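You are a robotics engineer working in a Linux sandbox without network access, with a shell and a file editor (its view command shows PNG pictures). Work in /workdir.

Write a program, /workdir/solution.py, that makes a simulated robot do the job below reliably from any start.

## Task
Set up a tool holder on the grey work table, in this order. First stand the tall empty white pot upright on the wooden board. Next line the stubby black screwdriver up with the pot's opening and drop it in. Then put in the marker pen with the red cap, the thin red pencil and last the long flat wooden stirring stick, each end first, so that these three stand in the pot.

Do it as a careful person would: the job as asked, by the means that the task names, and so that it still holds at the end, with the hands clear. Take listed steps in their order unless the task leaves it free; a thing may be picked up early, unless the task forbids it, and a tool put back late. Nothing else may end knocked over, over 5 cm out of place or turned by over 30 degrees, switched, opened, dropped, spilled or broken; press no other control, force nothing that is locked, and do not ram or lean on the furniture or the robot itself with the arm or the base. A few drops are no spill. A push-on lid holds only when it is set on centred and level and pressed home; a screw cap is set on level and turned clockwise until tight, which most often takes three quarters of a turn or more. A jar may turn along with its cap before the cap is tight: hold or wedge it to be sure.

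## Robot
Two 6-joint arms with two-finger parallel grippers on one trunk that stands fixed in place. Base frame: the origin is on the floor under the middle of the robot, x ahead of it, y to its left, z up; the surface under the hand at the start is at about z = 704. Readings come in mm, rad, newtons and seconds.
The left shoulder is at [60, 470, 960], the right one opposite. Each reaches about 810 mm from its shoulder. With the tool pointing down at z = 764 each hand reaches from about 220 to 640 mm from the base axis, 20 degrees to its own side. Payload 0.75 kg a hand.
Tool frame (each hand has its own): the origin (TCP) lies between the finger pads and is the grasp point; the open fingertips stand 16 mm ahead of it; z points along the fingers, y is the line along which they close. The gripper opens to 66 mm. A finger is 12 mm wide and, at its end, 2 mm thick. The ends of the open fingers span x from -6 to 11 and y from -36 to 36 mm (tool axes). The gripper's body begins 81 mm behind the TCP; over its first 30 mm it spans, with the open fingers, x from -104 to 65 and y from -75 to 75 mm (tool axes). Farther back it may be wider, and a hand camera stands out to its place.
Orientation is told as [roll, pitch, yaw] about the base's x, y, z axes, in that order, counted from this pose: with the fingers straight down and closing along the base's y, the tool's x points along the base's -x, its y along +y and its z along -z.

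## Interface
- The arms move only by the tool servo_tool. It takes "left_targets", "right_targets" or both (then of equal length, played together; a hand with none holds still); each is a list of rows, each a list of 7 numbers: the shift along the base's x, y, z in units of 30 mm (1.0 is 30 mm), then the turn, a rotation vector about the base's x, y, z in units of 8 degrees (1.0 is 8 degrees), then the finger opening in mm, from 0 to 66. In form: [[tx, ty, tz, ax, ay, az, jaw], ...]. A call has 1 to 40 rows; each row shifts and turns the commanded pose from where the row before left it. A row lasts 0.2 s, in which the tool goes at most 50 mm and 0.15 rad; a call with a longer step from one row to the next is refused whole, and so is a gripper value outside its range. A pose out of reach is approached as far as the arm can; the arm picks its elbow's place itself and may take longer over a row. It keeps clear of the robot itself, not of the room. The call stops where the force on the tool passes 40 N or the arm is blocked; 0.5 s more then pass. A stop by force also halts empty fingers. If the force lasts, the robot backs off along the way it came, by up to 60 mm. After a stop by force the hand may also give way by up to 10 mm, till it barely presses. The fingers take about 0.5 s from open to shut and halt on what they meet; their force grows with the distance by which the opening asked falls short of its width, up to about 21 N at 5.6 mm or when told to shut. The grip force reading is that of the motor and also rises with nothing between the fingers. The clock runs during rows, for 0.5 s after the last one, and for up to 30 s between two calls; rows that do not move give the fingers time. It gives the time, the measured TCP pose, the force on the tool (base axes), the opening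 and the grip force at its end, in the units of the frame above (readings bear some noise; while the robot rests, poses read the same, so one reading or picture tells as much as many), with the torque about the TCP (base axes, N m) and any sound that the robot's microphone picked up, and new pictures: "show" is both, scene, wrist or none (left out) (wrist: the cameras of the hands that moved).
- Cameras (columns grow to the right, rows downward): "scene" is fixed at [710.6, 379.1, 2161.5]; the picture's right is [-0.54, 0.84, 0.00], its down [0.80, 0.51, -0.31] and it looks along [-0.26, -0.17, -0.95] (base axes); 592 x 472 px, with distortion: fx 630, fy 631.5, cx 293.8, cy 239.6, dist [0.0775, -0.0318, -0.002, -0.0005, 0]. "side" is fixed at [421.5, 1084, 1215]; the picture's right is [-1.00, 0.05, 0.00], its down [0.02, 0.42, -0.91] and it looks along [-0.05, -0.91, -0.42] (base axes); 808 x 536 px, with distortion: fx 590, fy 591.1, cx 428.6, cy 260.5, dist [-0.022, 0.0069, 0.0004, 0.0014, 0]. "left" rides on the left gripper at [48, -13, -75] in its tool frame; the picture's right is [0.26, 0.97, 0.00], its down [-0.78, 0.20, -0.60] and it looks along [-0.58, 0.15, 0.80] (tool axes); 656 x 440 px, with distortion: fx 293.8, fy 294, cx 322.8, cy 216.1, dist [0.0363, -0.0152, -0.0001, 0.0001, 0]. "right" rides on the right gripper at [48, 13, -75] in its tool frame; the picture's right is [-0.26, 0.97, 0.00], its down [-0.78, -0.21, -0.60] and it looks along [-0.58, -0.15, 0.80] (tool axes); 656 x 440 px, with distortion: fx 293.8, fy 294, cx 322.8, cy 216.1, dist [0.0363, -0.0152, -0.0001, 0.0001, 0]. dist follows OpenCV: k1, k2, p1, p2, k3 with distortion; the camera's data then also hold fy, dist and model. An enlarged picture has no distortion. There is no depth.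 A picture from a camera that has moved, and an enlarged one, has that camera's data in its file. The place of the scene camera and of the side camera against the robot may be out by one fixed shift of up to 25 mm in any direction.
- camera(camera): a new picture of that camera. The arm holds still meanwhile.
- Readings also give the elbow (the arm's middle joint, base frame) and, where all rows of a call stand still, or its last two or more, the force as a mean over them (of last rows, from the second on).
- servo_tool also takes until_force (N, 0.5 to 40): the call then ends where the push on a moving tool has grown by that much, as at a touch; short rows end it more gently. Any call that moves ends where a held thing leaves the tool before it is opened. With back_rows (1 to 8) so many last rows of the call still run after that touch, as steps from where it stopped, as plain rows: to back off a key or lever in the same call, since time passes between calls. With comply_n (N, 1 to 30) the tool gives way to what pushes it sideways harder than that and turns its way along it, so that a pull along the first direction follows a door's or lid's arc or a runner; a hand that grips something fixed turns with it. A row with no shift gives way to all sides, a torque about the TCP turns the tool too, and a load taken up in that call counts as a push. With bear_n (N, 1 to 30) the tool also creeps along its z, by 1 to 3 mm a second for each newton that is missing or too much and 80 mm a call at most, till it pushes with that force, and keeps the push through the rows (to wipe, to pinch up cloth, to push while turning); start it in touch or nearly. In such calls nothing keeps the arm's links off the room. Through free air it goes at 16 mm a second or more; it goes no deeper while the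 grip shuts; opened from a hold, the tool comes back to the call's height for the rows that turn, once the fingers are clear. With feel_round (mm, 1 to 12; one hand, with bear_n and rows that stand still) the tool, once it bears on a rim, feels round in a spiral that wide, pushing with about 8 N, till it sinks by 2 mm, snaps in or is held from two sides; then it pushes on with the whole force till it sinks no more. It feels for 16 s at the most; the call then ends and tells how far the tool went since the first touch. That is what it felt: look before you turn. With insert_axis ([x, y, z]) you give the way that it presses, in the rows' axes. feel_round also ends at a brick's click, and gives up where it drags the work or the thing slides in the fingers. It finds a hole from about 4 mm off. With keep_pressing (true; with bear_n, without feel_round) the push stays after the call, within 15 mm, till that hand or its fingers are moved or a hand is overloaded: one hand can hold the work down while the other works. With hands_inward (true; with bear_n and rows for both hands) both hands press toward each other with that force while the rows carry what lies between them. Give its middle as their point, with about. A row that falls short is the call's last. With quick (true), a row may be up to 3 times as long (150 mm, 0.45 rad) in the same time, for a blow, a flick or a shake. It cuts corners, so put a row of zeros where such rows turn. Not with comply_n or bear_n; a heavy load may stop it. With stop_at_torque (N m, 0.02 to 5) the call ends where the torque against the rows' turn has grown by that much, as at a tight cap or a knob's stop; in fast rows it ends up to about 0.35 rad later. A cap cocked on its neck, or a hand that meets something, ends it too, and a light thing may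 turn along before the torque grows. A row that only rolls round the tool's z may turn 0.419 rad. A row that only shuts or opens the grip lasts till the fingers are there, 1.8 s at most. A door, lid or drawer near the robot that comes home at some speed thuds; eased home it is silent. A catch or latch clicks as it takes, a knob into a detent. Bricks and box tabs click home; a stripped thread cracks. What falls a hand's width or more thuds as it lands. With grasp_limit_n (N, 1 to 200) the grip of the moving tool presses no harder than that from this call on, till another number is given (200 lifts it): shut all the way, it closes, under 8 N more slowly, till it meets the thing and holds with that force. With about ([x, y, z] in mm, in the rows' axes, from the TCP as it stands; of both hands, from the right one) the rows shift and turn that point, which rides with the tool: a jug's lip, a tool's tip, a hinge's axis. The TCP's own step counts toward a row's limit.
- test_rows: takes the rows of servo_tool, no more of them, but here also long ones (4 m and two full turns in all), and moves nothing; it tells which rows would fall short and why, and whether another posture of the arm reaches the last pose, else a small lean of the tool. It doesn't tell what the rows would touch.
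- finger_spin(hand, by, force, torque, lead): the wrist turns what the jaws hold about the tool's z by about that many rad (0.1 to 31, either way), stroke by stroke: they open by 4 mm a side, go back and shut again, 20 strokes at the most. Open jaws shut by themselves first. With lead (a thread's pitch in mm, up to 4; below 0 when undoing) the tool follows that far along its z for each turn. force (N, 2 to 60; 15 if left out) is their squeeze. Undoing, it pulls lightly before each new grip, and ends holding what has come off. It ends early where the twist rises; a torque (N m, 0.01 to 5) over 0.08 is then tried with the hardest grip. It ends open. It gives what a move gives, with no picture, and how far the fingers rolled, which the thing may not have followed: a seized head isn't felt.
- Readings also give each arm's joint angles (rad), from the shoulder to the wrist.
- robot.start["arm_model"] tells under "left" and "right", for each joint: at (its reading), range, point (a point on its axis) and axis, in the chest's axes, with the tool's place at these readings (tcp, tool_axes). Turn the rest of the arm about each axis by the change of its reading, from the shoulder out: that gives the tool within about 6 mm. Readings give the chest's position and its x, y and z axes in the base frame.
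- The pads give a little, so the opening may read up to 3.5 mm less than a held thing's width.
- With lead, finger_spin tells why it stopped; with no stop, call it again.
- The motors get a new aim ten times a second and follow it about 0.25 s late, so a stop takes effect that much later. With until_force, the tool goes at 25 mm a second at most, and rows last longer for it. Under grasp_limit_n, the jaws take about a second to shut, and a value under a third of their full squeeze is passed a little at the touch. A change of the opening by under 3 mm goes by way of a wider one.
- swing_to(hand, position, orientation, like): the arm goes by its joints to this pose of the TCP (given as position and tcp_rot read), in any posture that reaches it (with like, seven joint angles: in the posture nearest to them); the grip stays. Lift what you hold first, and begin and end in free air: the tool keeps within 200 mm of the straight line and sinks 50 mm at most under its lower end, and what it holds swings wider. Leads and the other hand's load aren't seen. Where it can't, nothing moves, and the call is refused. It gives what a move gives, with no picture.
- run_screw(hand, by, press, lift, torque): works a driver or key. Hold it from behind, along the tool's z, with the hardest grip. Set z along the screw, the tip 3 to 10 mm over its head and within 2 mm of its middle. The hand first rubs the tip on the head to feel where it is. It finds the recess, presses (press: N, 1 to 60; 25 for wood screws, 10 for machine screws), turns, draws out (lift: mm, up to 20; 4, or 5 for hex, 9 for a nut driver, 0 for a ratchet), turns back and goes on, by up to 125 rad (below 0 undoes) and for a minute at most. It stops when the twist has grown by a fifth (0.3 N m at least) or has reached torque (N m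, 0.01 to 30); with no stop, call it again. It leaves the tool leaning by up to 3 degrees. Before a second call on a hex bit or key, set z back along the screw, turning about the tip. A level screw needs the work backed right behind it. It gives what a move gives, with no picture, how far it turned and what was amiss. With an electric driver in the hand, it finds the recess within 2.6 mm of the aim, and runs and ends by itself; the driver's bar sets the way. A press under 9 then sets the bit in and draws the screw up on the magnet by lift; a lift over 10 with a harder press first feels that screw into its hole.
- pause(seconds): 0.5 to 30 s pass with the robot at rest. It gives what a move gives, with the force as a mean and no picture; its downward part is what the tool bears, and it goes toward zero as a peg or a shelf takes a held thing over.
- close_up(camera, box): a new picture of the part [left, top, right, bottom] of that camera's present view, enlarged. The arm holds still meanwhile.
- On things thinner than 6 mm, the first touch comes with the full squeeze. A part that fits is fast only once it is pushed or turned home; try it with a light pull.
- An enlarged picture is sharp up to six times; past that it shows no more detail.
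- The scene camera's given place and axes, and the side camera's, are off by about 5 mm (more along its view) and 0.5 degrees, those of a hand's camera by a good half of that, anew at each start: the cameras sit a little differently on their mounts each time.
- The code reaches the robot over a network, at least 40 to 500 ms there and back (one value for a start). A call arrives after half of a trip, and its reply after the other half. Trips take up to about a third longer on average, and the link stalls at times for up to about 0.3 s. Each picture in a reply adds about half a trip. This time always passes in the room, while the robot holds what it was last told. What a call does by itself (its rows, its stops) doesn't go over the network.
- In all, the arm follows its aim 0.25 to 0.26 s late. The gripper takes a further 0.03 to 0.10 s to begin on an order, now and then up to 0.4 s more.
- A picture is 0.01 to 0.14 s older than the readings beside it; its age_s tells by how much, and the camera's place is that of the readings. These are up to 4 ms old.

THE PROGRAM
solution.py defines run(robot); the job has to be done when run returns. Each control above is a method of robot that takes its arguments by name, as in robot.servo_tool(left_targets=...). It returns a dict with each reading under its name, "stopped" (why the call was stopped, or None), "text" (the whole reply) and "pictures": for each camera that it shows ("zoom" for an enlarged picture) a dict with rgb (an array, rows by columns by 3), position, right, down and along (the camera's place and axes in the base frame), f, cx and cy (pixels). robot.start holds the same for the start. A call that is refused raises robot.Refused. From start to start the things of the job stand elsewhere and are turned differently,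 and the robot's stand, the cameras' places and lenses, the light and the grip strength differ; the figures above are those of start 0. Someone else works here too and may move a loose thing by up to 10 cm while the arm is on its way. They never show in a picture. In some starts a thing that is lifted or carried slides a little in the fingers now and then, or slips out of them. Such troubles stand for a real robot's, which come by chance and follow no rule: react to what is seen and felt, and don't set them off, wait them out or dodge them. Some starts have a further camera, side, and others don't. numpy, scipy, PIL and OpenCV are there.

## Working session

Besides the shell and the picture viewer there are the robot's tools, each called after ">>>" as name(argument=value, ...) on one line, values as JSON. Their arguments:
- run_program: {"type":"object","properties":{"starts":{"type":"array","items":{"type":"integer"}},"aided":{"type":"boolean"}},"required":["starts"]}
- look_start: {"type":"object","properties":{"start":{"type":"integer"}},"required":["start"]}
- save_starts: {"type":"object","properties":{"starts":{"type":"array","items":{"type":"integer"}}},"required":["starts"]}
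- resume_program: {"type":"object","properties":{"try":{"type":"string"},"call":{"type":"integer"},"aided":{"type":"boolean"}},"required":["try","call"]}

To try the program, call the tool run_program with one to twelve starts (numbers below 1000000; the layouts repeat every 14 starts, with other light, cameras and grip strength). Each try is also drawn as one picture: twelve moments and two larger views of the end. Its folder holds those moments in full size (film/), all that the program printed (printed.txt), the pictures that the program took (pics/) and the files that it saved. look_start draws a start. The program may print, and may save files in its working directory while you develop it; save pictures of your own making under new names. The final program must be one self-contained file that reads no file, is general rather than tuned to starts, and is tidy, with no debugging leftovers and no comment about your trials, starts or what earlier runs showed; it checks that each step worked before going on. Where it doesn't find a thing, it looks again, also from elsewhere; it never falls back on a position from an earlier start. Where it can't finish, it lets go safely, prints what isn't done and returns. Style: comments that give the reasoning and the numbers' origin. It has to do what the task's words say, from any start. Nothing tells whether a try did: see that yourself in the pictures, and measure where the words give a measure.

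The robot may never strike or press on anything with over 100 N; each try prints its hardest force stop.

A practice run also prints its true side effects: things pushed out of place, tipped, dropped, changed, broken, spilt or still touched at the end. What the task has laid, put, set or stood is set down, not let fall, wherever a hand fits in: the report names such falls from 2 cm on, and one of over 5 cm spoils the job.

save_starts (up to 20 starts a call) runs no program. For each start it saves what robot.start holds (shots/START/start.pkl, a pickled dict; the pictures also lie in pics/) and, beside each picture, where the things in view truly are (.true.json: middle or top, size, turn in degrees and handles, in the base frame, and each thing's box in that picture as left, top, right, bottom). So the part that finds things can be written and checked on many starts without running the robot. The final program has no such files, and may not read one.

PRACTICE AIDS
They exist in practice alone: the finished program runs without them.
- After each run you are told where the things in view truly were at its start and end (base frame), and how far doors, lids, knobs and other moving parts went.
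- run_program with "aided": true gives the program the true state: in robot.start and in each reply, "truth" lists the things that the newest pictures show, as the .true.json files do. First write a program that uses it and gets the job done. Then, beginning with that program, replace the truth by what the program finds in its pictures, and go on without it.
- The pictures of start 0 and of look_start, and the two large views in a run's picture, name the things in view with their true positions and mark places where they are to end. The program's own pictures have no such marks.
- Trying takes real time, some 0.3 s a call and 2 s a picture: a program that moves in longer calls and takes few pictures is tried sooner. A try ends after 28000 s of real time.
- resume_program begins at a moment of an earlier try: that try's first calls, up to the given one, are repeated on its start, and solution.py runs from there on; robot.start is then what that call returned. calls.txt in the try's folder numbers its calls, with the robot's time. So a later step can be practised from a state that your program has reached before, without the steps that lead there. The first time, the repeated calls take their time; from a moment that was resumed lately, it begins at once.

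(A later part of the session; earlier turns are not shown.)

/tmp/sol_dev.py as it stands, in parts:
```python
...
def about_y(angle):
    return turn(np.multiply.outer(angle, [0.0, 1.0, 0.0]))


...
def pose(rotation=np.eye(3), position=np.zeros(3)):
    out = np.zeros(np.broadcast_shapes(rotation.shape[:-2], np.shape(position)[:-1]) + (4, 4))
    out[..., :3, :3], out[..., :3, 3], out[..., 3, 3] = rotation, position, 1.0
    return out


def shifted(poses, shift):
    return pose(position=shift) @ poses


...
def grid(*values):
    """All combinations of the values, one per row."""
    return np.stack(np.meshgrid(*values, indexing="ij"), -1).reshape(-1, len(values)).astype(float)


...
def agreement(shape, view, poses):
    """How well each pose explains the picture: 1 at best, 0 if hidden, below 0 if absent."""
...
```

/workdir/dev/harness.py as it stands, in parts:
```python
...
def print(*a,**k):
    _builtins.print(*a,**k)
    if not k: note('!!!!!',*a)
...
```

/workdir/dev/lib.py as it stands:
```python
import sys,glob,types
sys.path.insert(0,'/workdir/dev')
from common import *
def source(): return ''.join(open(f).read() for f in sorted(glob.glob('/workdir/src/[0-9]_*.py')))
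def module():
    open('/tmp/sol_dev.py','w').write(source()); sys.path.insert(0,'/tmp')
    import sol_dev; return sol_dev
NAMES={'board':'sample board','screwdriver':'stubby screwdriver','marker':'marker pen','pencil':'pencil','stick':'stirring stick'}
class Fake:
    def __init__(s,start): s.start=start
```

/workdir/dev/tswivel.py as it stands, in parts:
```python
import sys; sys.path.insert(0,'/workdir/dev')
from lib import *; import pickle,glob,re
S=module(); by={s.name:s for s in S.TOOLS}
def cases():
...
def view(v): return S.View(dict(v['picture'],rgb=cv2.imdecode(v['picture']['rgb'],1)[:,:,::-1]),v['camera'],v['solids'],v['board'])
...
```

View /tmp/hand.png

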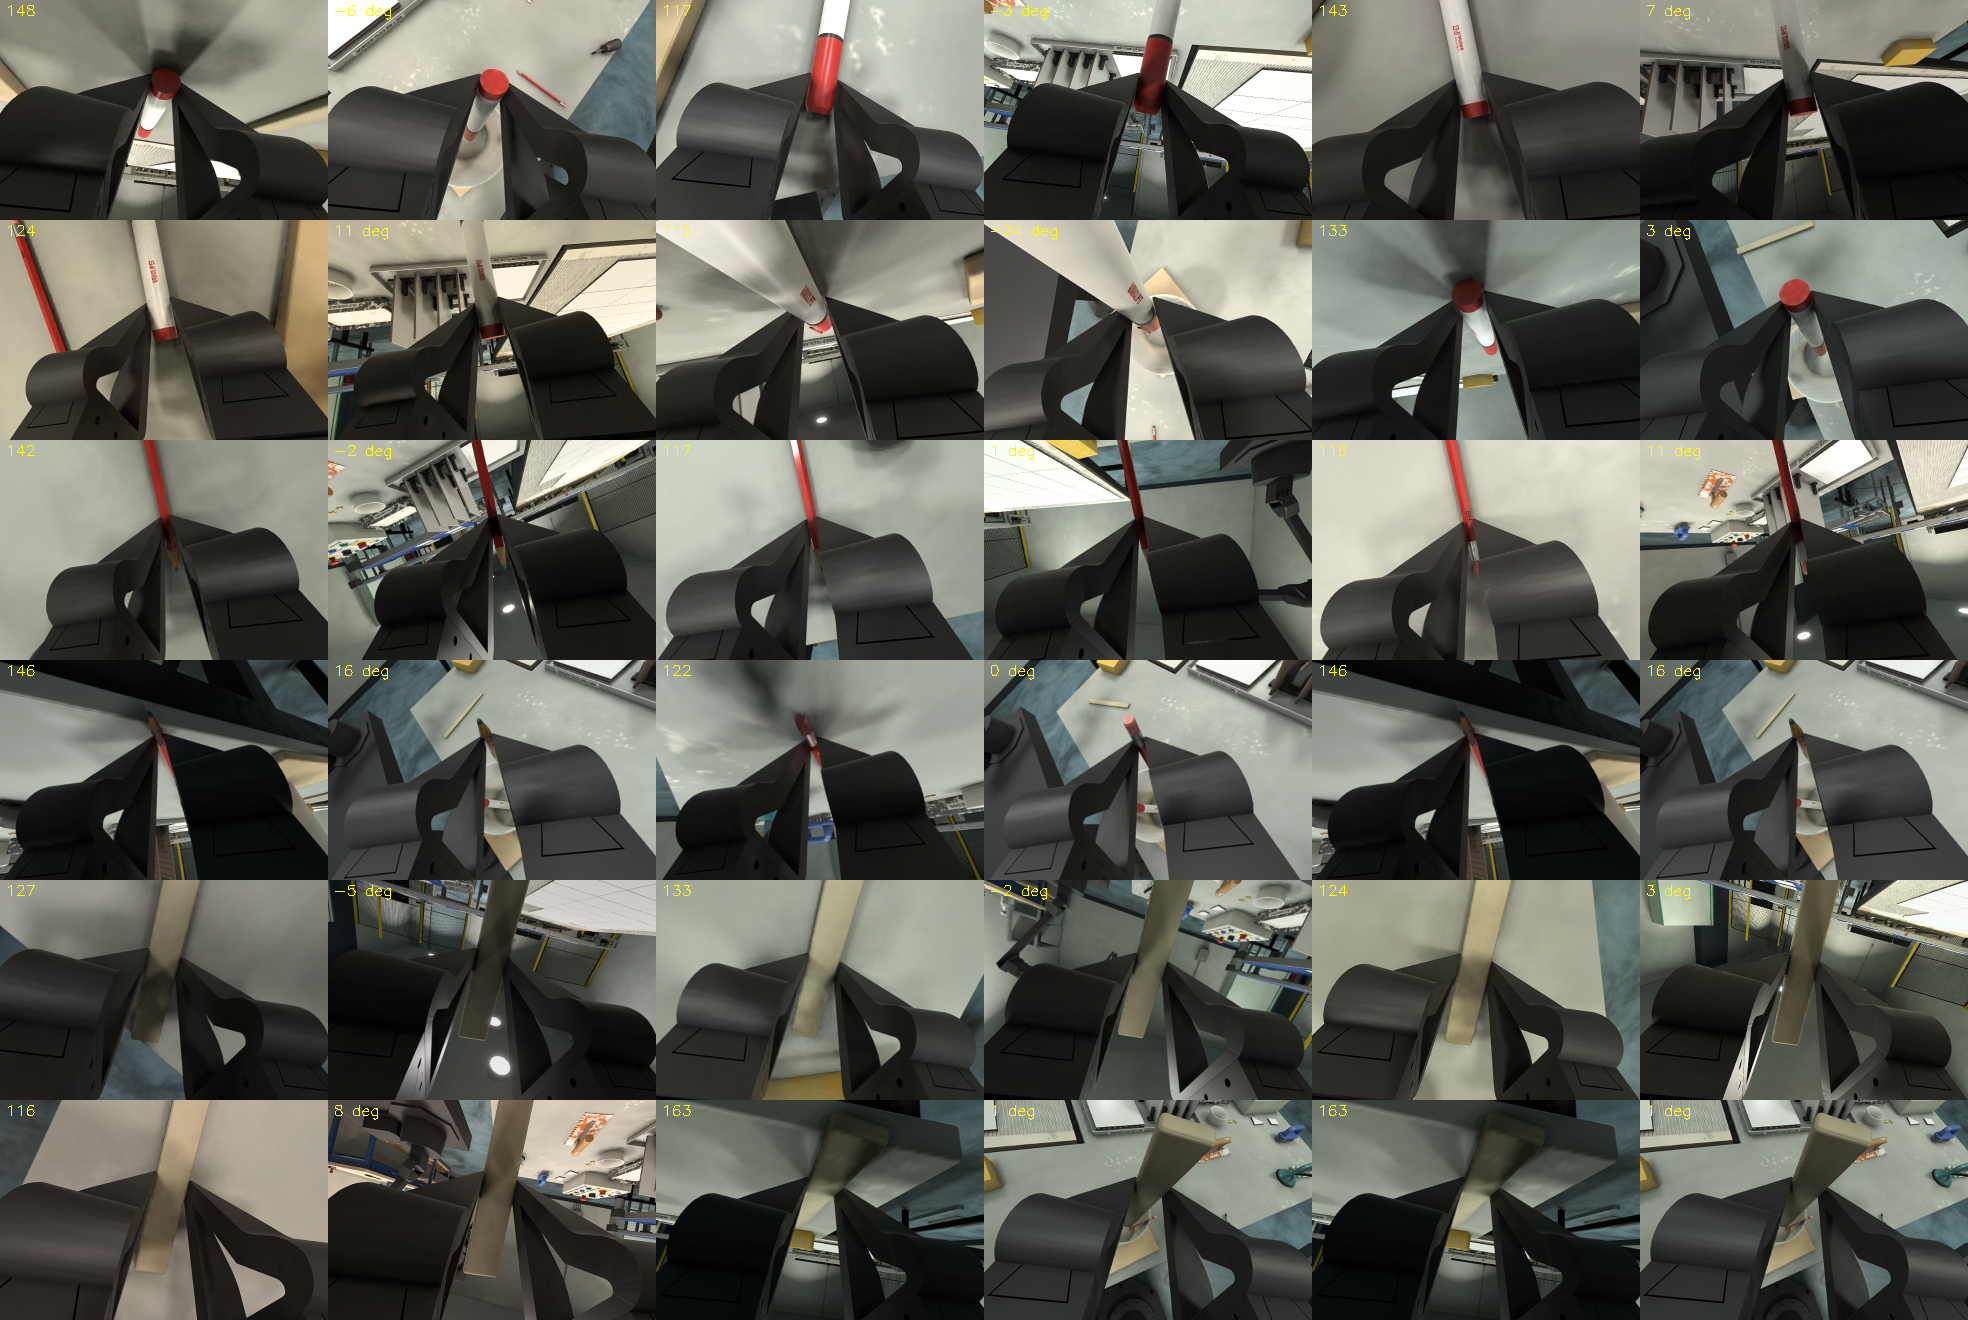

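```bash
cd /workdir; grep -E "^touch|^HELD|^lay_down|^locate|^PLAN|^REGRIP|!!!!|low look" runs/049_start116/notes.txt | head -22 | cut -c1-160; echo; grep -h "^low look" runs/0[234]*/notes.txt | python3 -c "
import sys,re,numpy as np,collections
D=collections.defaultdict(list)
for l in sys.stdin:
    m=re.match(r'low look (\w+) (\S+) \[(.*)\]',l)
    if m: D[m[1]].append((round(float(m[2]),2),*np.array(m[3].split(),float)[:2].round().astype(int).tolist()))
for k,v in D.items(): print(k,len(v),sorted(v)[:12],sorted(v,key=lambda x:-abs(x[1]))[:6])
"
cat > dev/tsw2.py <<'E'
import sys; sys.path.insert(0,'/workdir/dev')
import tswivel,thand
from tswivel import *
from dataclasses import replace
PINCH=np.array([0,0,10.])
C=[(r,n,v,t,h) for r,n,v,t,h,c in tswivel.cases()]+[('049.'+c['run'],c['name'],c['scene'],c['b']['tool'],np.linalg.inv(c['b']['grip'])) for c in thand.cases()]
A=np.arange(-30,41,2); shifts=S.grid(np.arange(-6,7,1.5),np.arange(-6,7,1.5),[0]); R=[]
for run,name,v,tool,held in C:
    w=view(v); sh=by[name]; sg=-np.sign(held[0,3]); rr=[]
    P=tool@S.pose(S.about_y(sg*A*S.DEG),PINCH)@S.pose(position=-PINCH)@held
    P=S.shifted(P[:,None],shifts).reshape(-1,4,4)
    for looks in (sh,replace(sh,marks=sh.standing_marks or sh.marks)): rr.append(S.agreement(looks,w,P).reshape(len(A),-1).max(1))
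    R.append((run,name,rr))
pickle.dump(R,open('/tmp/sw.pkl','wb'))
for name in('marker','pencil','stick'):
  for k in(0,1):
    def stat(r,d): a=A+d; return r[(a>=10)&(a<=34)].max()-r[np.abs(a)<=6].max()
    neg=sorted([(round(float(stat(rr[k],0)),2),run[:3]+run[-4:]) for run,n,rr in R if n==name])[::-1]
    print(name,k,len(neg),neg[:6]); print('    ',{d:[round(np.mean([stat(rr[k],d)>th for run,n,rr in R if n==name]),2).item() for th in(.1,.15,.2,.3)] for d in(12,20)})
E
python3 dev/tsw2.py
```

```text
low look board 0.849409626214765 [  8.04 -30.34   0.  ]
low look board 0.8038423657417297 [-6.95 -6.62  0.  ]
low look board 0.8006240203976631 [ 18.04 -20.13   0.  ]
low look board 0.7627970054745674 [30.36 11.09  0.  ]
low look board 0.6312500238418579 [ 30.34 -36.41   0.  ]
low look board 0.625 [ 21.62 -13.33   0.  ]
low look board 0.7749999761581421 [10.85 11.85  0.  ]
low look board 0.949999988079071 [4.46 7.9  0.  ]
low look board 0.8999999761581421 [-3.37  0.29  0.  ]
low look board 0.875 [16.52 11.59  0.  ]
low look board 0.7749999761581421 [23.35 -4.19  0.  ]
low look board 0.875 [13.3 10.   0. ]
low look board 1.0 [-0.62  0.05  0.  ]
locate marker 0.9499304527416825 [ 495.12 -242.13  713.  ] [0.93 0.36 0.  ]
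locate marker 0.9999999701976776 [ 500.2  -238.06  713.  ] [0.93 0.36 0.  ]
PLAN marker right cost 1.79 end 1 slant -45 lean -0 goal [355.85 -21.75 787.41] [ 0.14 -0.23 -0.96]
low look marker 0.655062497680774 [10.69 -3.07 -0.  ]
touch 3.423622672459487
HELD marker pen middle off (tool axes) [ 49.96  -7.42 -47.06] tilt 54 expected 0 z [700.0, 728.0]
HELD marker pen middle off (tool axes) [ 46.44   8.15 -56.69] tilt 81 expected 74 z [944.0, 1082.0]
HELD marker pen middle off (tool axes) [ 46.44   8.15 -56.69] tilt 81 expected 74 z [944.0, 1082.0]
lay_down 3.040653810864683

board 429 [(0.54, -41, -5), (0.55, -2, -49), (0.55, 2, -18), (0.57, -44, -6), (0.58, -29, 22), (0.59, -19, -27), (0.6, -41, 10), (0.6, -7, -18), (0.61, -27, -26), (0.61, -22, 46), (0.61, -20, 13), (0.62, 0, -50)] [(0.57, -44, -6), (0.85, -44, -4), (0.9, 43, 14), (0.6, -41, 10), (0.54, -41, -5), (0.79, -40, -28)]
screwdriver 32 [(0.9, 0, 1), (0.91, -4, -4), (0.91, -3, -2), (0.91, -2, -2), (0.92, -4, -4), (0.92, 1, -1), (0.93, -3, -2), (0.94, 0, -4), (0.94, 2, 2), (0.95, 0, 2), (0.96, 1, 5), (0.96, 4, 0)] [(0.96, 4, 0), (0.92, -4, -4), (0.91, -4, -4), (0.91, -3, -2), (0.93, -3, -2), (0.99, -3, 0)]
marker 82 [(-0.35, 24, 6), (-0.32, 0, 0), (0.35, -5, 3), (0.35, -2, 1), (0.35, -2, 1), (0.35, -1, 1), (0.36, 0, -5), (0.36, 0, -4), (0.4, 2, 4), (0.44, -2, -4), (0.44, -2, -3), (0.49, 4, 1)] [(-0.35, 24, 6), (0.72, -14, 1), (0.74, -12, -1), (0.66, 12, -1), (0.82, -12, 4), (0.83, -11, 2)]
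pencil 58 [(-0.31, -17, 6), (-0.25, -17, 2), (0.51, 2, 0), (0.51, 2, 0), (0.54, 3, -1), (0.55, 2, -1), (0.59, 3, 1), (0.61, 2, -1), (0.62, 1, -1), (0.62, 2, 0), (0.62, 3, 0), (0.65, 2, -1)] [(-0.25, -17, 2), (-0.31, -17, 6), (0.89, -10, -1), (0.84, 5, -1), (0.96, -5, 0), (0.97, -5, -1)]
stick 58 [(0.5, -2, 0), (0.5, -2, 1), (0.5, 0, 0), (0.5, 1, 0), (0.5, 2, -1), (0.5, 2, 1), (0.52, -6, -2), (0.52, -3, -4), (0.52, -2, -4), (0.56, -4, -4), (0.57, -4, -3), (0.57, -2, -3)] [(0.83, 8, 0), (0.52, -6, -2), (1.0, 4, -2), (0.61, -4, -3), (0.57, -4, -3), (1.0, -4, -1)]
marker 0 75 [(0.03, '024rt73'), (0.01, '037rt73'), (0.0, '049.146'), (0.0, '049.146'), (0.0, '049.142'), (0.0, '049.142')]
     {12: [0.31, 0.23, 0.17, 0.11], 20: [0.35, 0.32, 0.24, 0.13]}
marker 1 75 [(0.16, '024rt73'), (0.09, '037rt79'), (0.06, '049.122'), (0.03, '019rt61'), (0.03, '016rt42'), (0.02, '049.122')]
     {12: [0.37, 0.27, 0.23, 0.16], 20: [0.49, 0.37, 0.35, 0.21]}
pencil 0 74 [(0.27, '049.146'), (0.26, '018rt48'), (0.06, '018rt48'), (0.0, '037rt85'), (0.0, '019rt67'), (-0.0, '016rt45')]
     {12: [0.81, 0.77, 0.74, 0.7], 20: [0.81, 0.8, 0.78, 0.77]}
pencil 1 74 [(0.27, '049.146'), (0.26, '018rt48'), (0.06, '018rt48'), (0.0, '037rt85'), (0.0, '019rt67'), (-0.0, '016rt45')]
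     {12: [0.81, 0.77, 0.74, 0.7], 20: [0.81, 0.8, 0.78, 0.77]}
stick 0 72 [(0.2, '021rt62'), (0.1, '021rt66'), (0.08, '049.122'), (0.08, '018rt48'), (0.04, '024rt73'), (0.03, '049.122')]
     {12: [0.69, 0.54, 0.43, 0.25], 20: [0.93, 0.85, 0.76, 0.56]}
stick 1 72 [(0.42, '018rt48'), (0.2, '021rt62'), (0.11, '049.122'), (0.07, '024rt73'), (0.06, '049.122'), (0.04, '021rt60')]
     {12: [0.38, 0.29, 0.22, 0.17], 20: [0.78, 0.75, 0.68, 0.51]}
```

```bash
cd /workdir; cmp solution.py bak/final_047.py && echo same; wc solution.py; python3 dev/lint.py; ls; ls dev
```

```text
same
 1629 10399 82131 solution.py
unused global run
unused function run
bak
dev
pics
runs
shots
solution.py
src
start0
build.sh
col.py
collect.py
common.py
ed.py
exp1.py
exp2.py
exp3.py
exp4.py
exp5.py
explib.py
final.sh
fit2.py
fitm.py
gaps.py
harness.py
kin.py
lib.py
lint.py
meas.py
mont.py
n.sh
peek.py
pnp.py
rel.py
replay.py
resume.py
s.sh
summ.py
tgrid.py
thand.py
theld.py
tinpot.py
tloc.py
tnear.py
tplan.py
tpot.py
tq.py
track.py
treach.py
troute.py
tscrew.py
tstick.py
tsw2.py
tswivel.py
views.py
```

```bash
cd /workdir; cat src/5_job.py
```

```text
# --------------------------------------------------------------------------------------- job

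SECTIONS = [np.array([450.0, y, TABLE]) for y in (-150, 150, -450, 450)]    # cover the work area
NOTHING = np.zeros((0, 3))
ATTEMPTS = 8
AWKWARD = 2.5           # a plan that costs more has some gap or joint at its very limit
LEAST_SIGHTINGS = 4     # of the board by each arm: six numbers each, for its twelve errors
SCENE_ERROR = 12.0      # a smaller shift in the scene camera's view need not be a move
LARGEST_MOVE = 100 + SCENE_ERROR    # by the other worker, as the task gives it
CLOSE = 230.0           # from this far a hand's camera takes in a whole thing, at 0.8 mm a pixel
POT_JAW = 44.0          # leaves 20 mm on either side of the pot's wall

# A match with a picture is 1 at best, and a thing is found when over half of it matches. Less
# will do in the pot's shade, for a lead that gets a closer look, and to confirm a known place.
FOUND, FOUND_IN_POT, LIKELY, STILL_THERE = 0.55, 0.48, 0.4, 0.3
CERTAIN = 0.9           # only reached when the whole thing shows
RIM_FOUND = 0.6         # stray edges can make up half of a ring

# Expected sizes of the errors to be calibrated. The task gives 2 to 6 degrees at the hand in all
# and some 3 mm and 0.3 degrees for its camera; the wrist's joints take the largest share.
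JOINT_SPREAD = np.array([1.2, 1.0, 1.2, 2.5, 2.0, 1.0]) * DEG
MOUNT_SPREAD = np.array([3.0, 3.0, 3.0, 0.4 * DEG, 0.4 * DEG, 0.4 * DEG])


def fit_arms(sightings, board):
    """Set the arms' errors so that the sightings agree on one board, and return that board."""
    arms = list(dict.fromkeys(arm for arm, *_ in sightings))

    def apply(x):
        for arm, errors in zip(arms, x[3:].reshape(-1, 12)):
            arm.offsets = errors[:6] * JOINT_SPREAD
            arm.camera_error = nudge(errors[6:] * MOUNT_SPREAD)
        return board @ pose(about_z(0.1 * x[2]), [50 * x[0], 50 * x[1], 0])

    def misses(x):
        fitted, pixels = apply(x), []
        for arm, joints, camera, view, edges in sightings:
            view.camera = arm.true_camera(camera, joints)
            pixels.append(edge_misses(view, fitted, edges))
        return pixels

    while all(sum(arm is sighting[0] for sighting in sightings) >= LEAST_SIGHTINGS for arm in arms):
        # The edge points of one picture share its error, so each counts as 4 pixels uncertain.
        x = least_squares(lambda x: np.r_[np.concatenate(misses(x)) / 4, x],
                          np.zeros(3 + 12 * len(arms)), loss="soft_l1").x
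        misfits = [np.percentile(np.abs(pixels), 75) for pixels in misses(x)]
        if max(misfits) < 3:
            return apply(x)
        del sightings[np.argmax(misfits)]
    raise Setback("the views of the board disagree")


class Job:
    def __init__(self, robot):
        self.robot = robot
        self.arms = [Arm(robot, side) for side in ("left", "right")]
        self.room = Room(self.arms)
        self.scene_fix = np.eye(4)      # from the scene camera's given pose to its true one
        self.overview = None
        self.lifted = []                # each thing once for every try to put it in
        self.troubles = Setback, robot.Refused

    # Moving about and looking.

    def travel(self, arm, goal, load=NOTHING):
        """Take one arm to a posture; the other is parked first, so they cannot meet."""
        for other in self.arms:
            if other is not arm and goal is not PARKED:
                self.travel(other, PARKED)
        if np.abs(goal - arm.joints).max() < (0.15 if goal is PARKED else 0.02):
            return
        route = plan_route(arm, self.room, goal, load)
        for last, waypoint in zip(route, route[1:]):
            if np.abs(waypoint - last).max() > 0.01:
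                arm.swing(waypoint)

    def scene_view(self, around=None, reach=230):
        """The scene camera's whole picture, or a close-up that reaches so far round a point."""
        if around is None:
            picture = self.robot.camera(camera="scene")["pictures"]["scene"]
        else:
            whole = self.overview
            half = reach * whole.focal[0] / np.linalg.norm(around - whole.camera[:3, 3])
            middle = np.clip(whole.project(around), half, whole.size - half)
            box = np.r_[middle - half, middle + half].astype(int).tolist()
            picture = self.robot.close_up(camera="scene", box=box)["pictures"]["zoom"]
        solids = [solid for arm in self.arms for solid in arm.solids()]
        return View(picture, self.scene_fix @ camera_pose(picture), solids, self.room.board)

    def hand_view(self, arm):
        picture = self.robot.camera(camera=arm.side)["pictures"][arm.side]
        camera = arm.true_camera(camera_pose(picture), arm.joints - arm.offsets)
        fingers = transform(arm.tool, fingers_in_view(arm.opening))
        return View(picture, camera, fingers, self.room.board)

    def look_at(self, target, distance=CLOSE, subject=(), unlike=None):
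        arm, tool = plan_look(self.arms, self.room, target, distance, subject, unlike)
        self.travel(arm, arm.solve(tool))
        return self.hand_view(arm)

    def table_views(self):
        """Ever closer views of the whole work area, for as long as the caller looks on."""
        yield self.overview
        for section in SECTIONS:
            yield self.scene_view(section)
        for section in SECTIONS:
            yield self.look_at(section, 420)

    def park(self):
        for arm in self.arms:
            self.travel(arm, PARKED)

    def take_overview(self):
        self.park()
        self.overview = self.scene_view()

    def survey(self):
        """Note where the board, the pot, the loose things and any clutter are now."""
        room = self.room
        self.take_overview()
        for view in self.table_views():
            strength, pot = find_pot(view, room.board, WORK_AREA)
            if strength > RIM_FOUND:
                break
        else:
            raise Setback("the pot is not to be seen upright")
        if room.pot is None or np.linalg.norm(pot - room.pot) > SCENE_ERROR:
            room.move_pot(pot)
        self.recheck_board(self.overview, room.pot)
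        room.map_table(self.overview)       # first for the table's outline, to search within
        for shape in TOOLS:
            if not room.in_pot(shape):
                score, place = find_lying(shape, self.overview, room.board, room.on_open_table)
                room.things.pop(shape, None)
                if score > LIKELY:
                    room.things[shape] = place
        room.map_table(self.overview)       # and again, now that the things are told from clutter

    def recheck_board(self, view, pot):
        """Tell whether a scene view shows the board clearly better elsewhere, and note where."""
        room, view = self.room, copy(view)
        view.seen = view.seen.copy()
        view.hide([pot + np.vstack([wall_radius(z) * heading(circle(16)) + z * UP
                                    for z in (0, POT_HEIGHT)])])
        score, board = find_lying(BOARD_SHAPE, view, None, within(room.board[:3, 3], 200))
        moved = score > max(LIKELY, agreement(BOARD_SHAPE, view, room.board[None])[0] + 0.2)
        if moved:
            room.board = board
        return moved

    def recheck_pot(self):
        """See that the pot has not been moved, while a hand is over it and may hide most of it.

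        A move counts only if the rim shows clearly elsewhere and is missing at the old place.
        """
        room = self.room
        view = self.scene_view(room.pot + POT_HEIGHT * UP)
        in_sight = view.shows(room.pot + POT_HEIGHT * UP + POT_RIM_RADIUS * heading(circle(36)))
        (here, _), (there, pot) = (find_pot(view, room.board, room.pot[:2] + [[-reach], [reach]])
                                   for reach in (SCENE_ERROR, LARGEST_MOVE))
        if in_sight > 0.2 and there > RIM_FOUND and here < min(2 * in_sight, 1) * (there - 0.3):
            room.move_pot(pot)
            raise Setback("the pot is not where it was")

    def refind_pot(self, view, reach=LARGEST_MOVE):
        """Update the pot's place from a close view of it."""
        room = self.room
        strength, pot = find_pot(view, room.board, room.pot[:2] + [[-reach], [reach]])
        if strength < LIKELY:
            raise Setback("the pot is not where it was")
        room.move_pot(pot)

    # The steps.

    def calibrate(self):
        """Learn the errors of both arms and of the scene camera from views of the board."""
        room = self.room
        self.take_overview()
        for view in self.table_views():
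            score, rough = find_lying(BOARD_SHAPE, view, None, in_work_area)
            if score > FOUND:
                break
        else:
            raise Setback("the board is not to be seen")
        room.board = rough
        room.board = fit_arms(sum(map(self.sight_board, self.arms), []), rough)
        self.take_overview()
        view = self.scene_view(room.board[:3, 3])
        score, seen = refind_lying(BOARD_SHAPE, view, None, rough, 30)
        if score < LIKELY or np.linalg.norm(seen[:3, 3] - rough[:3, 3]) > SCENE_ERROR:
            raise Setback("the board is not where it was")
        # So small a board tells nothing of the camera's tilt, which is left as given.
        traced, _ = trace_board(view, seen, [15, 15, 15, 0, 0, 0.01])
        self.scene_fix = room.board @ np.linalg.inv(traced) @ self.scene_fix

    def sight_board(self, arm):
        """The board's edges as one arm sees them from several postures, with its plain readings."""
        rough, sightings = self.room.board, []
        arm.offsets, arm.camera_error = np.zeros(6), np.eye(4)
        for posture in plan_calibration(arm, self.room):
            self.travel(arm, posture)
            view = self.hand_view(arm)
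            # 6 degrees at the hand and the scene camera's 25 mm come to 60 mm at the board.
            score, seen = refind_lying(BOARD_SHAPE, view, None, rough, 60)
            if score > STILL_THERE:
                _, edges = trace_board(view, seen, [10, 10, 10, 0.05, 0.05, 0.05])
                if len(edges) > 45:     # a side has 30 points, so two sides at least are in view
                    sightings.append((arm, arm.joints, view.camera, view, edges))
        if len(sightings) < LEAST_SIGHTINGS:
            raise Setback("too few views of the board")
        return sightings

    def pot_is_on_board(self):
        return inside_board(self.room.board, self.room.pot) > POT_FLOOR_RADIUS + 3

    def stand_pot(self):
        """Stand the pot on the board, unless it is there already."""
        room = self.room
        self.survey()
        self.refind_pot(self.look_at(room.pot + POT_HEIGHT * UP))
        if self.pot_is_on_board():
            return
        arm, first, last, target = plan_pot(self.arms, room)
        planned = self.pinch_pot(arm, first)
        pinch = arm.tool
        try:
            self.carry_pot(arm, last @ np.linalg.inv(planned) @ pinch, target)
        except self.troubles:
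            if arm.holding:     # back to where it stood, which is known to be free
                arm.settle(shifted(pinch, CARRY_HEIGHT * UP), 4, 20)
                arm.settle(shifted(pinch, 15 * UP))
                arm.lower(pinch, 4)
            raise
        arm.set_jaw(POT_JAW, 11)
        room.move_pot(target)
        arm.settle(shifted(arm.tool, (PINCH_DEPTH + HOVER) * UP), 20)
        arm.set_jaw(OPEN)
        self.refind_pot(self.look_at(room.pot + POT_HEIGHT * UP))
        if not self.pot_is_on_board():
            raise Setback("the pot does not stand on the board")

    def pinch_pot(self, arm, grip):
        """Take a last look and pinch the pot's wall; returns the tool pose that was aimed at."""
        hover = shifted(grip, self.room.pot + (PINCH_DEPTH + HOVER) * UP)
        self.travel(arm, arm.solve(hover))
        arm.settle(hover, 5)
        self.refind_pot(self.hand_view(arm), 15)        # farther off, it needs a new plan
        pinch = shifted(grip, self.room.pot)
        arm.jaw = POT_JAW
        arm.settle(shifted(pinch, (PINCH_DEPTH + 10) * UP))
        if arm.lower(pinch) > 12:
            raise Setback("the fingers met the pot's rim")
        arm.set_jaw(0.0)
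        if not arm.holding:
            raise Setback("the fingers missed the pot")
        return pinch

    def carry_pot(self, arm, grip, target):
        """Lift the pinched pot over to the board and set it down."""
        arm.settle(shifted(arm.tool, CARRY_HEIGHT * UP), 6, 8)
        over = (CARRY_HEIGHT - BOARD[2]) * UP
        arm.settle(shifted(grip, target + over), 6, 20)
        if self.recheck_board(self.scene_view(target), target + over):
            raise Setback("the board is not where it was")
        arm.settle(shifted(grip, target + 22 * UP))
        arm.lower(shifted(grip, target), 4)

    def locate(self, shape):
        """Find a thing on the table and make sure of it from close by.

        A partial match may be a look-alike, so it is only taken if no view leads to a better one.
        """
        room, best = self.room, (FOUND, None)
        for view in self.table_views():
            score, lead = find_lying(shape, view, room.board, room.on_open_table)
            if score > LIKELY:
                close = self.look_at(lead[:3, 3], subject=transform(lead, shape.patch(SCENE_ERROR)))
                near = within(lead[:3, 3], LARGEST_MOVE + shape.length / 2)
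                found = find_lying(shape, close, room.board,
                                   lambda points: near(points) & room.on_open_table(points))
                best = max(best, found, key=lambda match: match[0])
                if best[0] > CERTAIN:
                    break
        if best[1] is None:
            raise Setback(f"the {shape.name} is not to be seen")
        room.things[shape] = best[1]

    def pick_up(self, grip):
        """Take a last look, pinch the thing and lift it; returns where it lay."""
        room, arm, shape = self.room, grip.arm, grip.shape
        place = room.things[shape]
        pinch, _, hover = grip.approach(place)
        self.travel(arm, arm.solve(hover, grip.bend))
        arm.settle(hover, 5)
        score, seen = refind_lying(shape, self.hand_view(arm), room.board, place, 0)
        if score < STILL_THERE:
            raise Setback(f"the {shape.name} is not where it was")
        # From here one end is out of sight, so the place along its length is kept as it was.
        place = shifted(seen, seen[:3, 0] * (seen[:3, 0] @ (place[:3, 3] - seen[:3, 3])))
        pinch, above, hover = grip.approach(place)
        _, arm.jaw = grip.opening(room, place)
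        arm.settle(above)
        room.failed.append(pinch)       # until it has worked
        # Fingertips that belong on the table feel for it, as heights are only good to 5 mm.
        tip = transform(pinch, FINGERTIP[None])[0]
        beyond = 7 if tip[2] < support_height(room.board, tip) + 3 else 0
        left = arm.lower(pinch, beyond)
        # A leaning hand gets lower once its fingers are closer. The lower one sticks on the
        # table and pulls the hand aside, so it goes on straight down from wherever that is.
        lean = abs(pinch[2, 1])
        if lean > 0.1:
            arm.set_jaw(shape.width + 8)
            left = arm.lower(shifted(arm.tool, (pinch[2, 3] - arm.tool[2, 3]) * UP), beyond)
        # The hand stops higher if it leans, or if a finger is over the board's edge. A poor
        # height would be the same at every try, so each further one is judged more leniently.
        ledge = support_height(room.board, tip, arm.jaw / 2) - support_height(room.board, tip)
        if left - ledge - lean * arm.jaw / 2 > 6 + 2 * len(room.failed):
            raise Setback(f"the fingers did not get down beside the {shape.name}")
        arm.set_jaw(0.0)
        if abs(arm.opening + 2 - shape.width) > 0.2 * shape.width + 2:      # the pads give 2 mm
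            raise Setback(f"the fingers missed the {shape.name}")
        room.failed.pop()
        del room.things[shape]
        arm.settle(hover, 12, 8)
        return place

    def lay_down(self, grip, place):
        pinch, above, hover = grip.approach(place)
        self.travel(grip.arm, grip.arm.solve(hover, grip.bend), grip.load)
        grip.arm.settle(above, 4)
        grip.arm.lower(pinch, 3)
        self.let_go()

    def choose_grip(self, shape):
        """A grip on the thing and where to let go; if it lies badly, it is first laid better."""
        self.locate(shape)
        cost, grip, release = plan_grip(self.arms, self.room, shape)
        # The more the hand leans, the shallower its pinch, so it leans no farther than it must.
        for lean in LEANS if grip is None else LEANS[:1]:
            if cost <= AWKWARD:
                break
            better, first_grip, spot = plan_regrip(self.arms, self.room, shape, lean)
            if better + 1.0 < cost:
                self.pick_up(first_grip)
                self.lay_down(first_grip, spot)
                self.survey()
                self.locate(shape)
                cost, grip, release = plan_grip(self.arms, self.room, shape)
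                break
        if grip is None:
            raise Setback(f"no grip on the {shape.name} is within reach")
        return grip, release

    def put_in(self, shape):
        """Take a thing from the table into the pot and see that it is there."""
        room = self.room
        self.survey()
        if not self.pot_is_on_board():
            self.stand_pot()
        if shape in self.lifted and self.inspect(shape):    # it may have slipped into the pot
            return
        grip, release = self.choose_grip(shape)
        arm, place = grip.arm, self.pick_up(grip)
        self.lifted.append(shape)
        try:
            self.lower_into_pot(grip, release)
        except self.troubles:
            if arm.holding:
                self.lay_down(grip, place)
            raise
        arm.set_jaw(shape.release_jaw, 5)
        room.things[shape] = arm.tool @ np.linalg.inv(grip.tool)    # for routes to keep clear of
        # Rising comes first, or the fingertips might hook the rim on their way back. They end
        # so far over the thing's top that the sag of the next swing does not bring them down on it.
        arm.rise(5)
        arm.line(shifted(backed_off(arm.tool), 5 * UP), 6)
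        arm.line(shifted(arm.tool, 75 * UP))
        arm.set_jaw(OPEN)
        if not self.inspect(shape):
            raise Setback(f"the {shape.name} is not to be seen in the pot")
        if not self.pot_is_on_board():
            raise Setback("the pot does not stand on the board")

    def lower_into_pot(self, grip, release):
        """Line the held thing up over the opening and take it straight down to its release pose."""
        room, arm = self.room, grip.arm
        hover = grip.over_rim(room, release)
        self.travel(arm, arm.solve(hover, grip.bend), grip.load)
        arm.settle(hover, 5)
        self.recheck_pot()
        # A first step down takes up the joints' play while the foot is still over the rim.
        arm.settle(shifted(hover, -20 * UP), 3)
        arm.settle(shifted(release, 40 * UP), 3, 7)
        # The marker feels for the floor. Later things stop just short of it, since pressing on
        # the floor sets what already stands there rolling round the wall.
        to_floor = grip.foot_height(release) < room.pot[2] + POT_FLOOR + 5
        left = arm.lower(release, to_floor * (5 if grip.shape is MARKER else -4))
        if not arm.holding:
            raise Setback(f"the {grip.shape.name} has slipped out")
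        # On top of the screwdriver it stops 12 to 33 mm short. A slide in the fingers or a poor
        # height can look like the smaller of these, so each further try is judged more leniently.
        if left > min(8 + 4 * self.lifted.count(grip.shape), 22):
            arm.settle(hover, 10)
            raise Setback(f"the {grip.shape.name} met something on its way down")

    def inspect(self, newest):
        """Look into the pot and note how its contents stand; tells if the newest is among them."""
        room, view = self.room, None
        # The stick's top stands 115 mm over the rim, wherever it leans, so the hand stays higher.
        distance = CLOSE + 50 * (newest is STICK)
        for _ in range(2):
            view = self.look_at(room.pot + POT_HEIGHT * UP, distance, unlike=view)
            self.refind_pot(view)
            for shape in TOOLS[:TOOLS.index(newest) + 1]:
                known = None if shape is newest else room.things.get(shape)
                score, place = find_in_pot(shape, view, room.pot, known)
                if score > FOUND_IN_POT:
                    room.things[shape] = place
                    if shape is newest:
                        return True
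        room.things.pop(newest, None)
        return False

    def let_go(self):
        """Open the fingers gently and take the hand up out of the way."""
        for arm in self.arms:
            if arm.jaw < OPEN:
                arm.set_jaw(max(arm.jaw, min(arm.opening + 12, OPEN)), 5)
                with suppress(*self.troubles):
                    arm.line(shifted(arm.tool, 90 * UP))
                    arm.set_jaw(OPEN)


def run(robot):
    job = Job(robot)
    steps = [("calibrating", job.calibrate), ("standing the pot on the board", job.stand_pot)]
    steps += [(f"putting in the {shape.name}", partial(job.put_in, shape)) for shape in TOOLS]
    for index, (name, step) in enumerate(steps):
        for _ in range(ATTEMPTS):
            try:
                step()
                break
            except job.troubles as trouble:
                print(f"Setback while {name}: {trouble}")
                job.let_go()
        else:
            print("Not done:", "; ".join(name for name, _ in steps[index:]))
            break
    with suppress(*job.troubles):
        job.park()
```

```bash
cd /workdir; cat dev/tsw2.py; cat dev/final.sh dev/build.sh dev/ed.py dev/n.sh dev/mont.py; cat dev/harness.py
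```

```text
import sys; sys.path.insert(0,'/workdir/dev')
import tswivel,thand
from tswivel import *
from dataclasses import replace
PINCH=np.array([0,0,10.])
C=[(r,n,v,t,h) for r,n,v,t,h,c in tswivel.cases()]+[('049.'+c['run'],c['name'],c['scene'],c['b']['tool'],np.linalg.inv(c['b']['grip'])) for c in thand.cases()]
A=np.arange(-30,41,2); shifts=S.grid(np.arange(-6,7,1.5),np.arange(-6,7,1.5),[0]); R=[]
for run,name,v,tool,held in C:
    w=view(v); sh=by[name]; sg=-np.sign(held[0,3]); rr=[]
    P=tool@S.pose(S.about_y(sg*A*S.DEG),PINCH)@S.pose(position=-PINCH)@held
    P=S.shifted(P[:,None],shifts).reshape(-1,4,4)
    for looks in (sh,replace(sh,marks=sh.standing_marks or sh.marks)): rr.append(S.agreement(looks,w,P).reshape(len(A),-1).max(1))
    R.append((run,name,rr))
pickle.dump(R,open('/tmp/sw.pkl','wb'))
for name in('marker','pencil','stick'):
  for k in(0,1):
    def stat(r,d): a=A+d; return r[(a>=10)&(a<=34)].max()-r[np.abs(a)<=6].max()
    neg=sorted([(round(float(stat(rr[k],0)),2),run[:3]+run[-4:]) for run,n,rr in R if n==name])[::-1]
    print(name,k,len(neg),neg[:6]); print('    ',{d:[round(np.mean([stat(rr[k],d)>th for run,n,rr in R if n==name]),2).item() for th in(.1,.15,.2,.3)] for d in(12,20)})
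cd /workdir; cat src/[0-9]_*.py > solution.py; python3 -c "import ast;ast.parse(open('/workdir/solution.py').read())"
cd /workdir; cat src/[0-9]_*.py dev/harness.py > solution.py; python3 -c "import ast;ast.parse(open('/workdir/solution.py').read())"
def sub(f,a,b):
    s=open(f).read(); assert s.count(a)==1,(f,a,s.count(a)); open(f,'w').write(s.replace(a,b))
def between(f,a,b,new):
    s=open(f).read(); i=s.index(a); j=s.index(b,i) if b else len(s); open(f,'w').write(s[:i]+new+s[j:])
B,A,V,P,J=['/workdir/src/'+n for n in('1_base.py','2_arm.py','3_vision.py','4_plan.py','5_job.py')]
# n.sh run from-pattern [lines]
cut -c1-${W:-165} /workdir/runs/$1/notes.txt | grep -v "swing_to [lr] 0" | grep -v "camera {" | grep -v "^survey" | grep -v "^board check" | sed 's/servo_tool //; s/  */ /g' | awk "/$2/{p=1} p" | head -${3:-60}
import sys,cv2,numpy as np
def mont(files,out,cols=3,w=640,h=480,labels=None):
    ims=[]
    for i,f in enumerate(files):
        im=cv2.imread(f) if isinstance(f,str) else f
        if im is None: im=np.zeros((h,w,3),np.uint8)
        s=min(w/im.shape[1],h/im.shape[0])
        im=cv2.resize(im,None,fx=s,fy=s,interpolation=cv2.INTER_AREA if s<1 else cv2.INTER_CUBIC)
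        c=np.zeros((h,w,3),np.uint8); c[:min(h,im.shape[0]),:min(w,im.shape[1])]=im[:h,:w]
        lab=labels[i] if labels else (f[-40:] if isinstance(f,str) else str(i))
        cv2.putText(c,lab,(5,15),0,0.5,(0,255,255),1)
        ims.append(c)
    while len(ims)%cols: ims.append(np.zeros((h,w,3),np.uint8))
    cv2.imwrite(out,np.vstack([np.hstack(ims[i:i+cols]) for i in range(0,len(ims),cols)]))
if __name__=='__main__':
    mont(sys.argv[3:],sys.argv[1],int(sys.argv[2]))

# ---- development harness (not part of the final program)
import pickle as _pickle, builtins as _builtins, traceback as _traceback
_LOG=[]; _NOTES=open('notes.txt','w')
np.set_printoptions(precision=2,suppress=True,linewidth=170)
def note(*a): print(*a,file=_NOTES,flush=True)
def _push(h,r):
    a=copy([a for a in _JOB[-1].arms if a.side==h][0]); a.reading=r; return a.push
def _short(t): return '%s %s y%s t%s %s;'%(t['name'].split()[-1][:5],np.array(t['centre']).astype(int),t.get('yaw'),t.get('tilt'),np.array(t.get('foot_top_z',[])).astype(int))
def peek(job,arm,tag):
    job.hand_view(arm)
    note('PEEK',tag,*[_short(t) for t in _LOG[-1][2].get('truth') or [] if 'board' not in t['name'] and 'centre' in t and np.hypot(*(t['centre'][:2]-job.room.pot[:2]))<110])
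class _Proxy:
    def __init__(s,r):
        s._r=r; s.Refused=r.Refused; s.start={k:v for k,v in r.start.items() if k!='truth'}; _LOG.append(('start',{},r.start))
        if 'left' not in s.start['pictures']: s.start['pictures']={h:r.camera(camera=h)['pictures'][h] for h in('left','right')}
    def __getattr__(s,n):
        def call(**k):
            try: r=getattr(s._r,n)(**k)
            except s._r.Refused as e:
                _LOG.append((n,k,{'refused':str(e)})); note('#%d'%(len(_LOG)-1),n,'REFUSED',e,np.array(k.get('like',[]))); raise
            _LOG.append((n,k,r))
            h=k.get('hand') or ('left' if 'left_targets' in k else 'right' if 'right_targets' in k else None)
            if h: note('  #%d'%(len(_LOG)-1),n,h[0],len(k.get(h+'_targets',[])),'t%.1f'%r['t'],np.array(r[h+'_position']).round(0),np.delete(r[h+'_joint angles'],2),'F',np.array(r[h+'_ft_force']).round(0),'P%.1f'%_push(h,r),'w',r[h+'_gripper_width'],(r['stopped'] or '').replace('; the commanded pose now lies on the row\'s line, as far along as the tool got','').replace('the force on the tool changed by as much as was asked','TOUCH'),'OUTOFREACH' if 'out of reach' in r['text'] else '')
            else: note('  #%d'%(len(_LOG)-1),n,k)
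            return {a:b for a,b in r.items() if a!='truth'}
        return call
_VIEWS=[]; _init=View.__init__; _JOB=[]; _jinit=Job.__init__
def _job_init(s,r): _jinit(s,r); _JOB.append(s)
Job.__init__=_job_init
def _view_init(s,picture,camera,solids=(),board=None):
    import sys; _init(s,picture,camera,solids,board); f=sys._getframe(2); stack=[]
    if not _JOB: return
    while f and f.f_code.co_name!='run': stack.append(f.f_code.co_name); f=f.f_back
    r=_JOB[-1].room
    _VIEWS.append(dict(call=len(_LOG)-1,picture=picture,camera=camera,solids=solids,board=board,stack=stack,pot=r.pot,things={k.name:v for k,v in r.things.items()},truth=_LOG[-1][2].get('truth'),offsets=[a.offsets for a in _JOB[-1].arms]))
    g=getattr(_JOB[-1],'grip',None); tr=_LOG[-1][2].get('truth') or []
    for t in tr:
        if g is not None and g.arm.jaw==0 and g.shape.name in t['name']:
            P=g.arm.tool@np.linalg.inv(g.tool); R=g.arm.tool[:3,:3]
            note('HELD',t['name'],'middle off (tool axes)',(np.array(t['centre'])-P[:3,3])@R,'tilt',t.get('tilt'),'expected %.0f'%np.degrees(np.arcsin(abs(P[2,0]))),'z',t.get('foot_top_z'))
        if 'inspect' in stack and any(k.name in t['name'] for k in TOOLS) and np.hypot(*(t['centre'][:2]-r.pot[:2]))<90 or t['name']=='mixing pot' and ('inspect' in stack or 'carry_pot' in stack):
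            note('TRUE',t['name'],t['centre'],'yaw',t.get('yaw'),'tilt',t.get('tilt'),t.get('foot_top_z'))
View.__init__=_view_init
_STATES=[]; _RESUME=None
def _wrap(name):
    f=getattr(Job,name)
    def g(s,*a):
        global _RESUME
        key=a[0].name if a else name
        if _RESUME:
            if _RESUME['key']!=key: return
            st,_RESUME=_RESUME,None
            for arm,(o,c,m) in zip(s.arms,st['arms']): arm.offsets,arm.camera_error,arm.camera_mount=o,c,m
            by={t.name:t for t in TOOLS}
            s.scene_fix=st['fix']; s.room.board=st['board']; s.room.pot=st['pot']; s.room.things={by[k]:v for k,v in st['things'].items()}; s.lifted=[by[k] for k in st['lifted']]
        _STATES.append(dict(key=key,call=sum('refused' not in r for _,_,r in _LOG)-1,arms=[(x.offsets,x.camera_error,x.camera_mount) for x in s.arms],fix=s.scene_fix,board=s.room.board,pot=s.room.pot,things={k.name:v for k,v in s.room.things.items()},lifted=[k.name for k in s.lifted]))
        note('=====',key); note('STATE',len(_STATES)-1,key,'call',_STATES[-1]['call'])
        return f(s,*a)
    setattr(Job,name,g)
for _n in ('calibrate','stand_pot','put_in'): _wrap(_n)
def _after(owner,name,report,before=None):
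    f=owner[name] if isinstance(owner,dict) else getattr(owner,name)
    def g(*a,**k):
        import sys; who=sys._getframe(1).f_code.co_name
        if before: before(who,*a)
        r=f(*a,**k); report(who,r,*a); return r
    owner.__setitem__(name,g) if isinstance(owner,dict) else setattr(owner,name,g)
def _pl(p): return '' if p is None else '%s %s'%(p[:3,3],p[:3,0])
_G=globals()
_after(_G,'find_pot',lambda w,r,*a: note('survey pot' if w=='survey' else 'refind pot' if w=='refind_pot' else 'hover pot',*r))
_after(_G,'find_lying',lambda w,r,s,*a: note('survey' if w in('survey','recheck_board') else w,s.name,r[0],_pl(r[1])))
_after(_G,'refind_lying',lambda w,r,s,v,b,p,*a: note('low look',s.name,r[0],(np.linalg.inv(p)@r[1])[:3,3]))
_after(_G,'find_in_pot',lambda w,r,s,*a: note('in pot',s.name,r[0],_pl(r[1])))
_after(_G,'plan_regrip',lambda w,r,*a: note('REGRIP?',r[0],_pl(r[2])))
_after(_G,'plan_grip',lambda w,r,a,room,s: note('PLAN',s.name,*(['none'] if r[1] is None else [r[1].arm.side,'cost %.2f'%r[0],'end',r[1].end,'slant %.0f lean %.0f'%tuple(np.degrees(np.arcsin((room.things[s]@r[1].tool)[2,:2]))),'goal',_pl(r[2]@np.linalg.inv(r[1].tool))])))
_after(Arm,'lower',lambda w,r,*a: note({'lower_into_pot':'insert','pick_up':'touch'}.get(w,w),r))
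_after(Job,'pick_up',lambda *a: None,lambda w,j,g: setattr(j,'grip',g))
def print(*a,**k):
    _builtins.print(*a,**k)
    if not k: note('!!!!!',*a)
_run=run
def run(robot):
    try: _run(_Proxy(robot))
    except Exception: note(_traceback.format_exc()); raise
    finally:
        _pickle.dump(_STATES,open('states.pkl','wb'))
        for v in _VIEWS: v['picture']=dict(v['picture'],rgb=cv2.imencode('.jpg',np.asarray(v['picture']['rgb'])[:,:,::-1],[cv2.IMWRITE_JPEG_QUALITY,96,cv2.IMWRITE_JPEG_SAMPLING_FACTOR,cv2.IMWRITE_JPEG_SAMPLING_FACTOR_444])[1])
        _pickle.dump(([(n,k,{a:b for a,b in r.items() if a!='pictures'}) for n,k,r in _LOG],_VIEWS),open('log.pkl','wb'))
```

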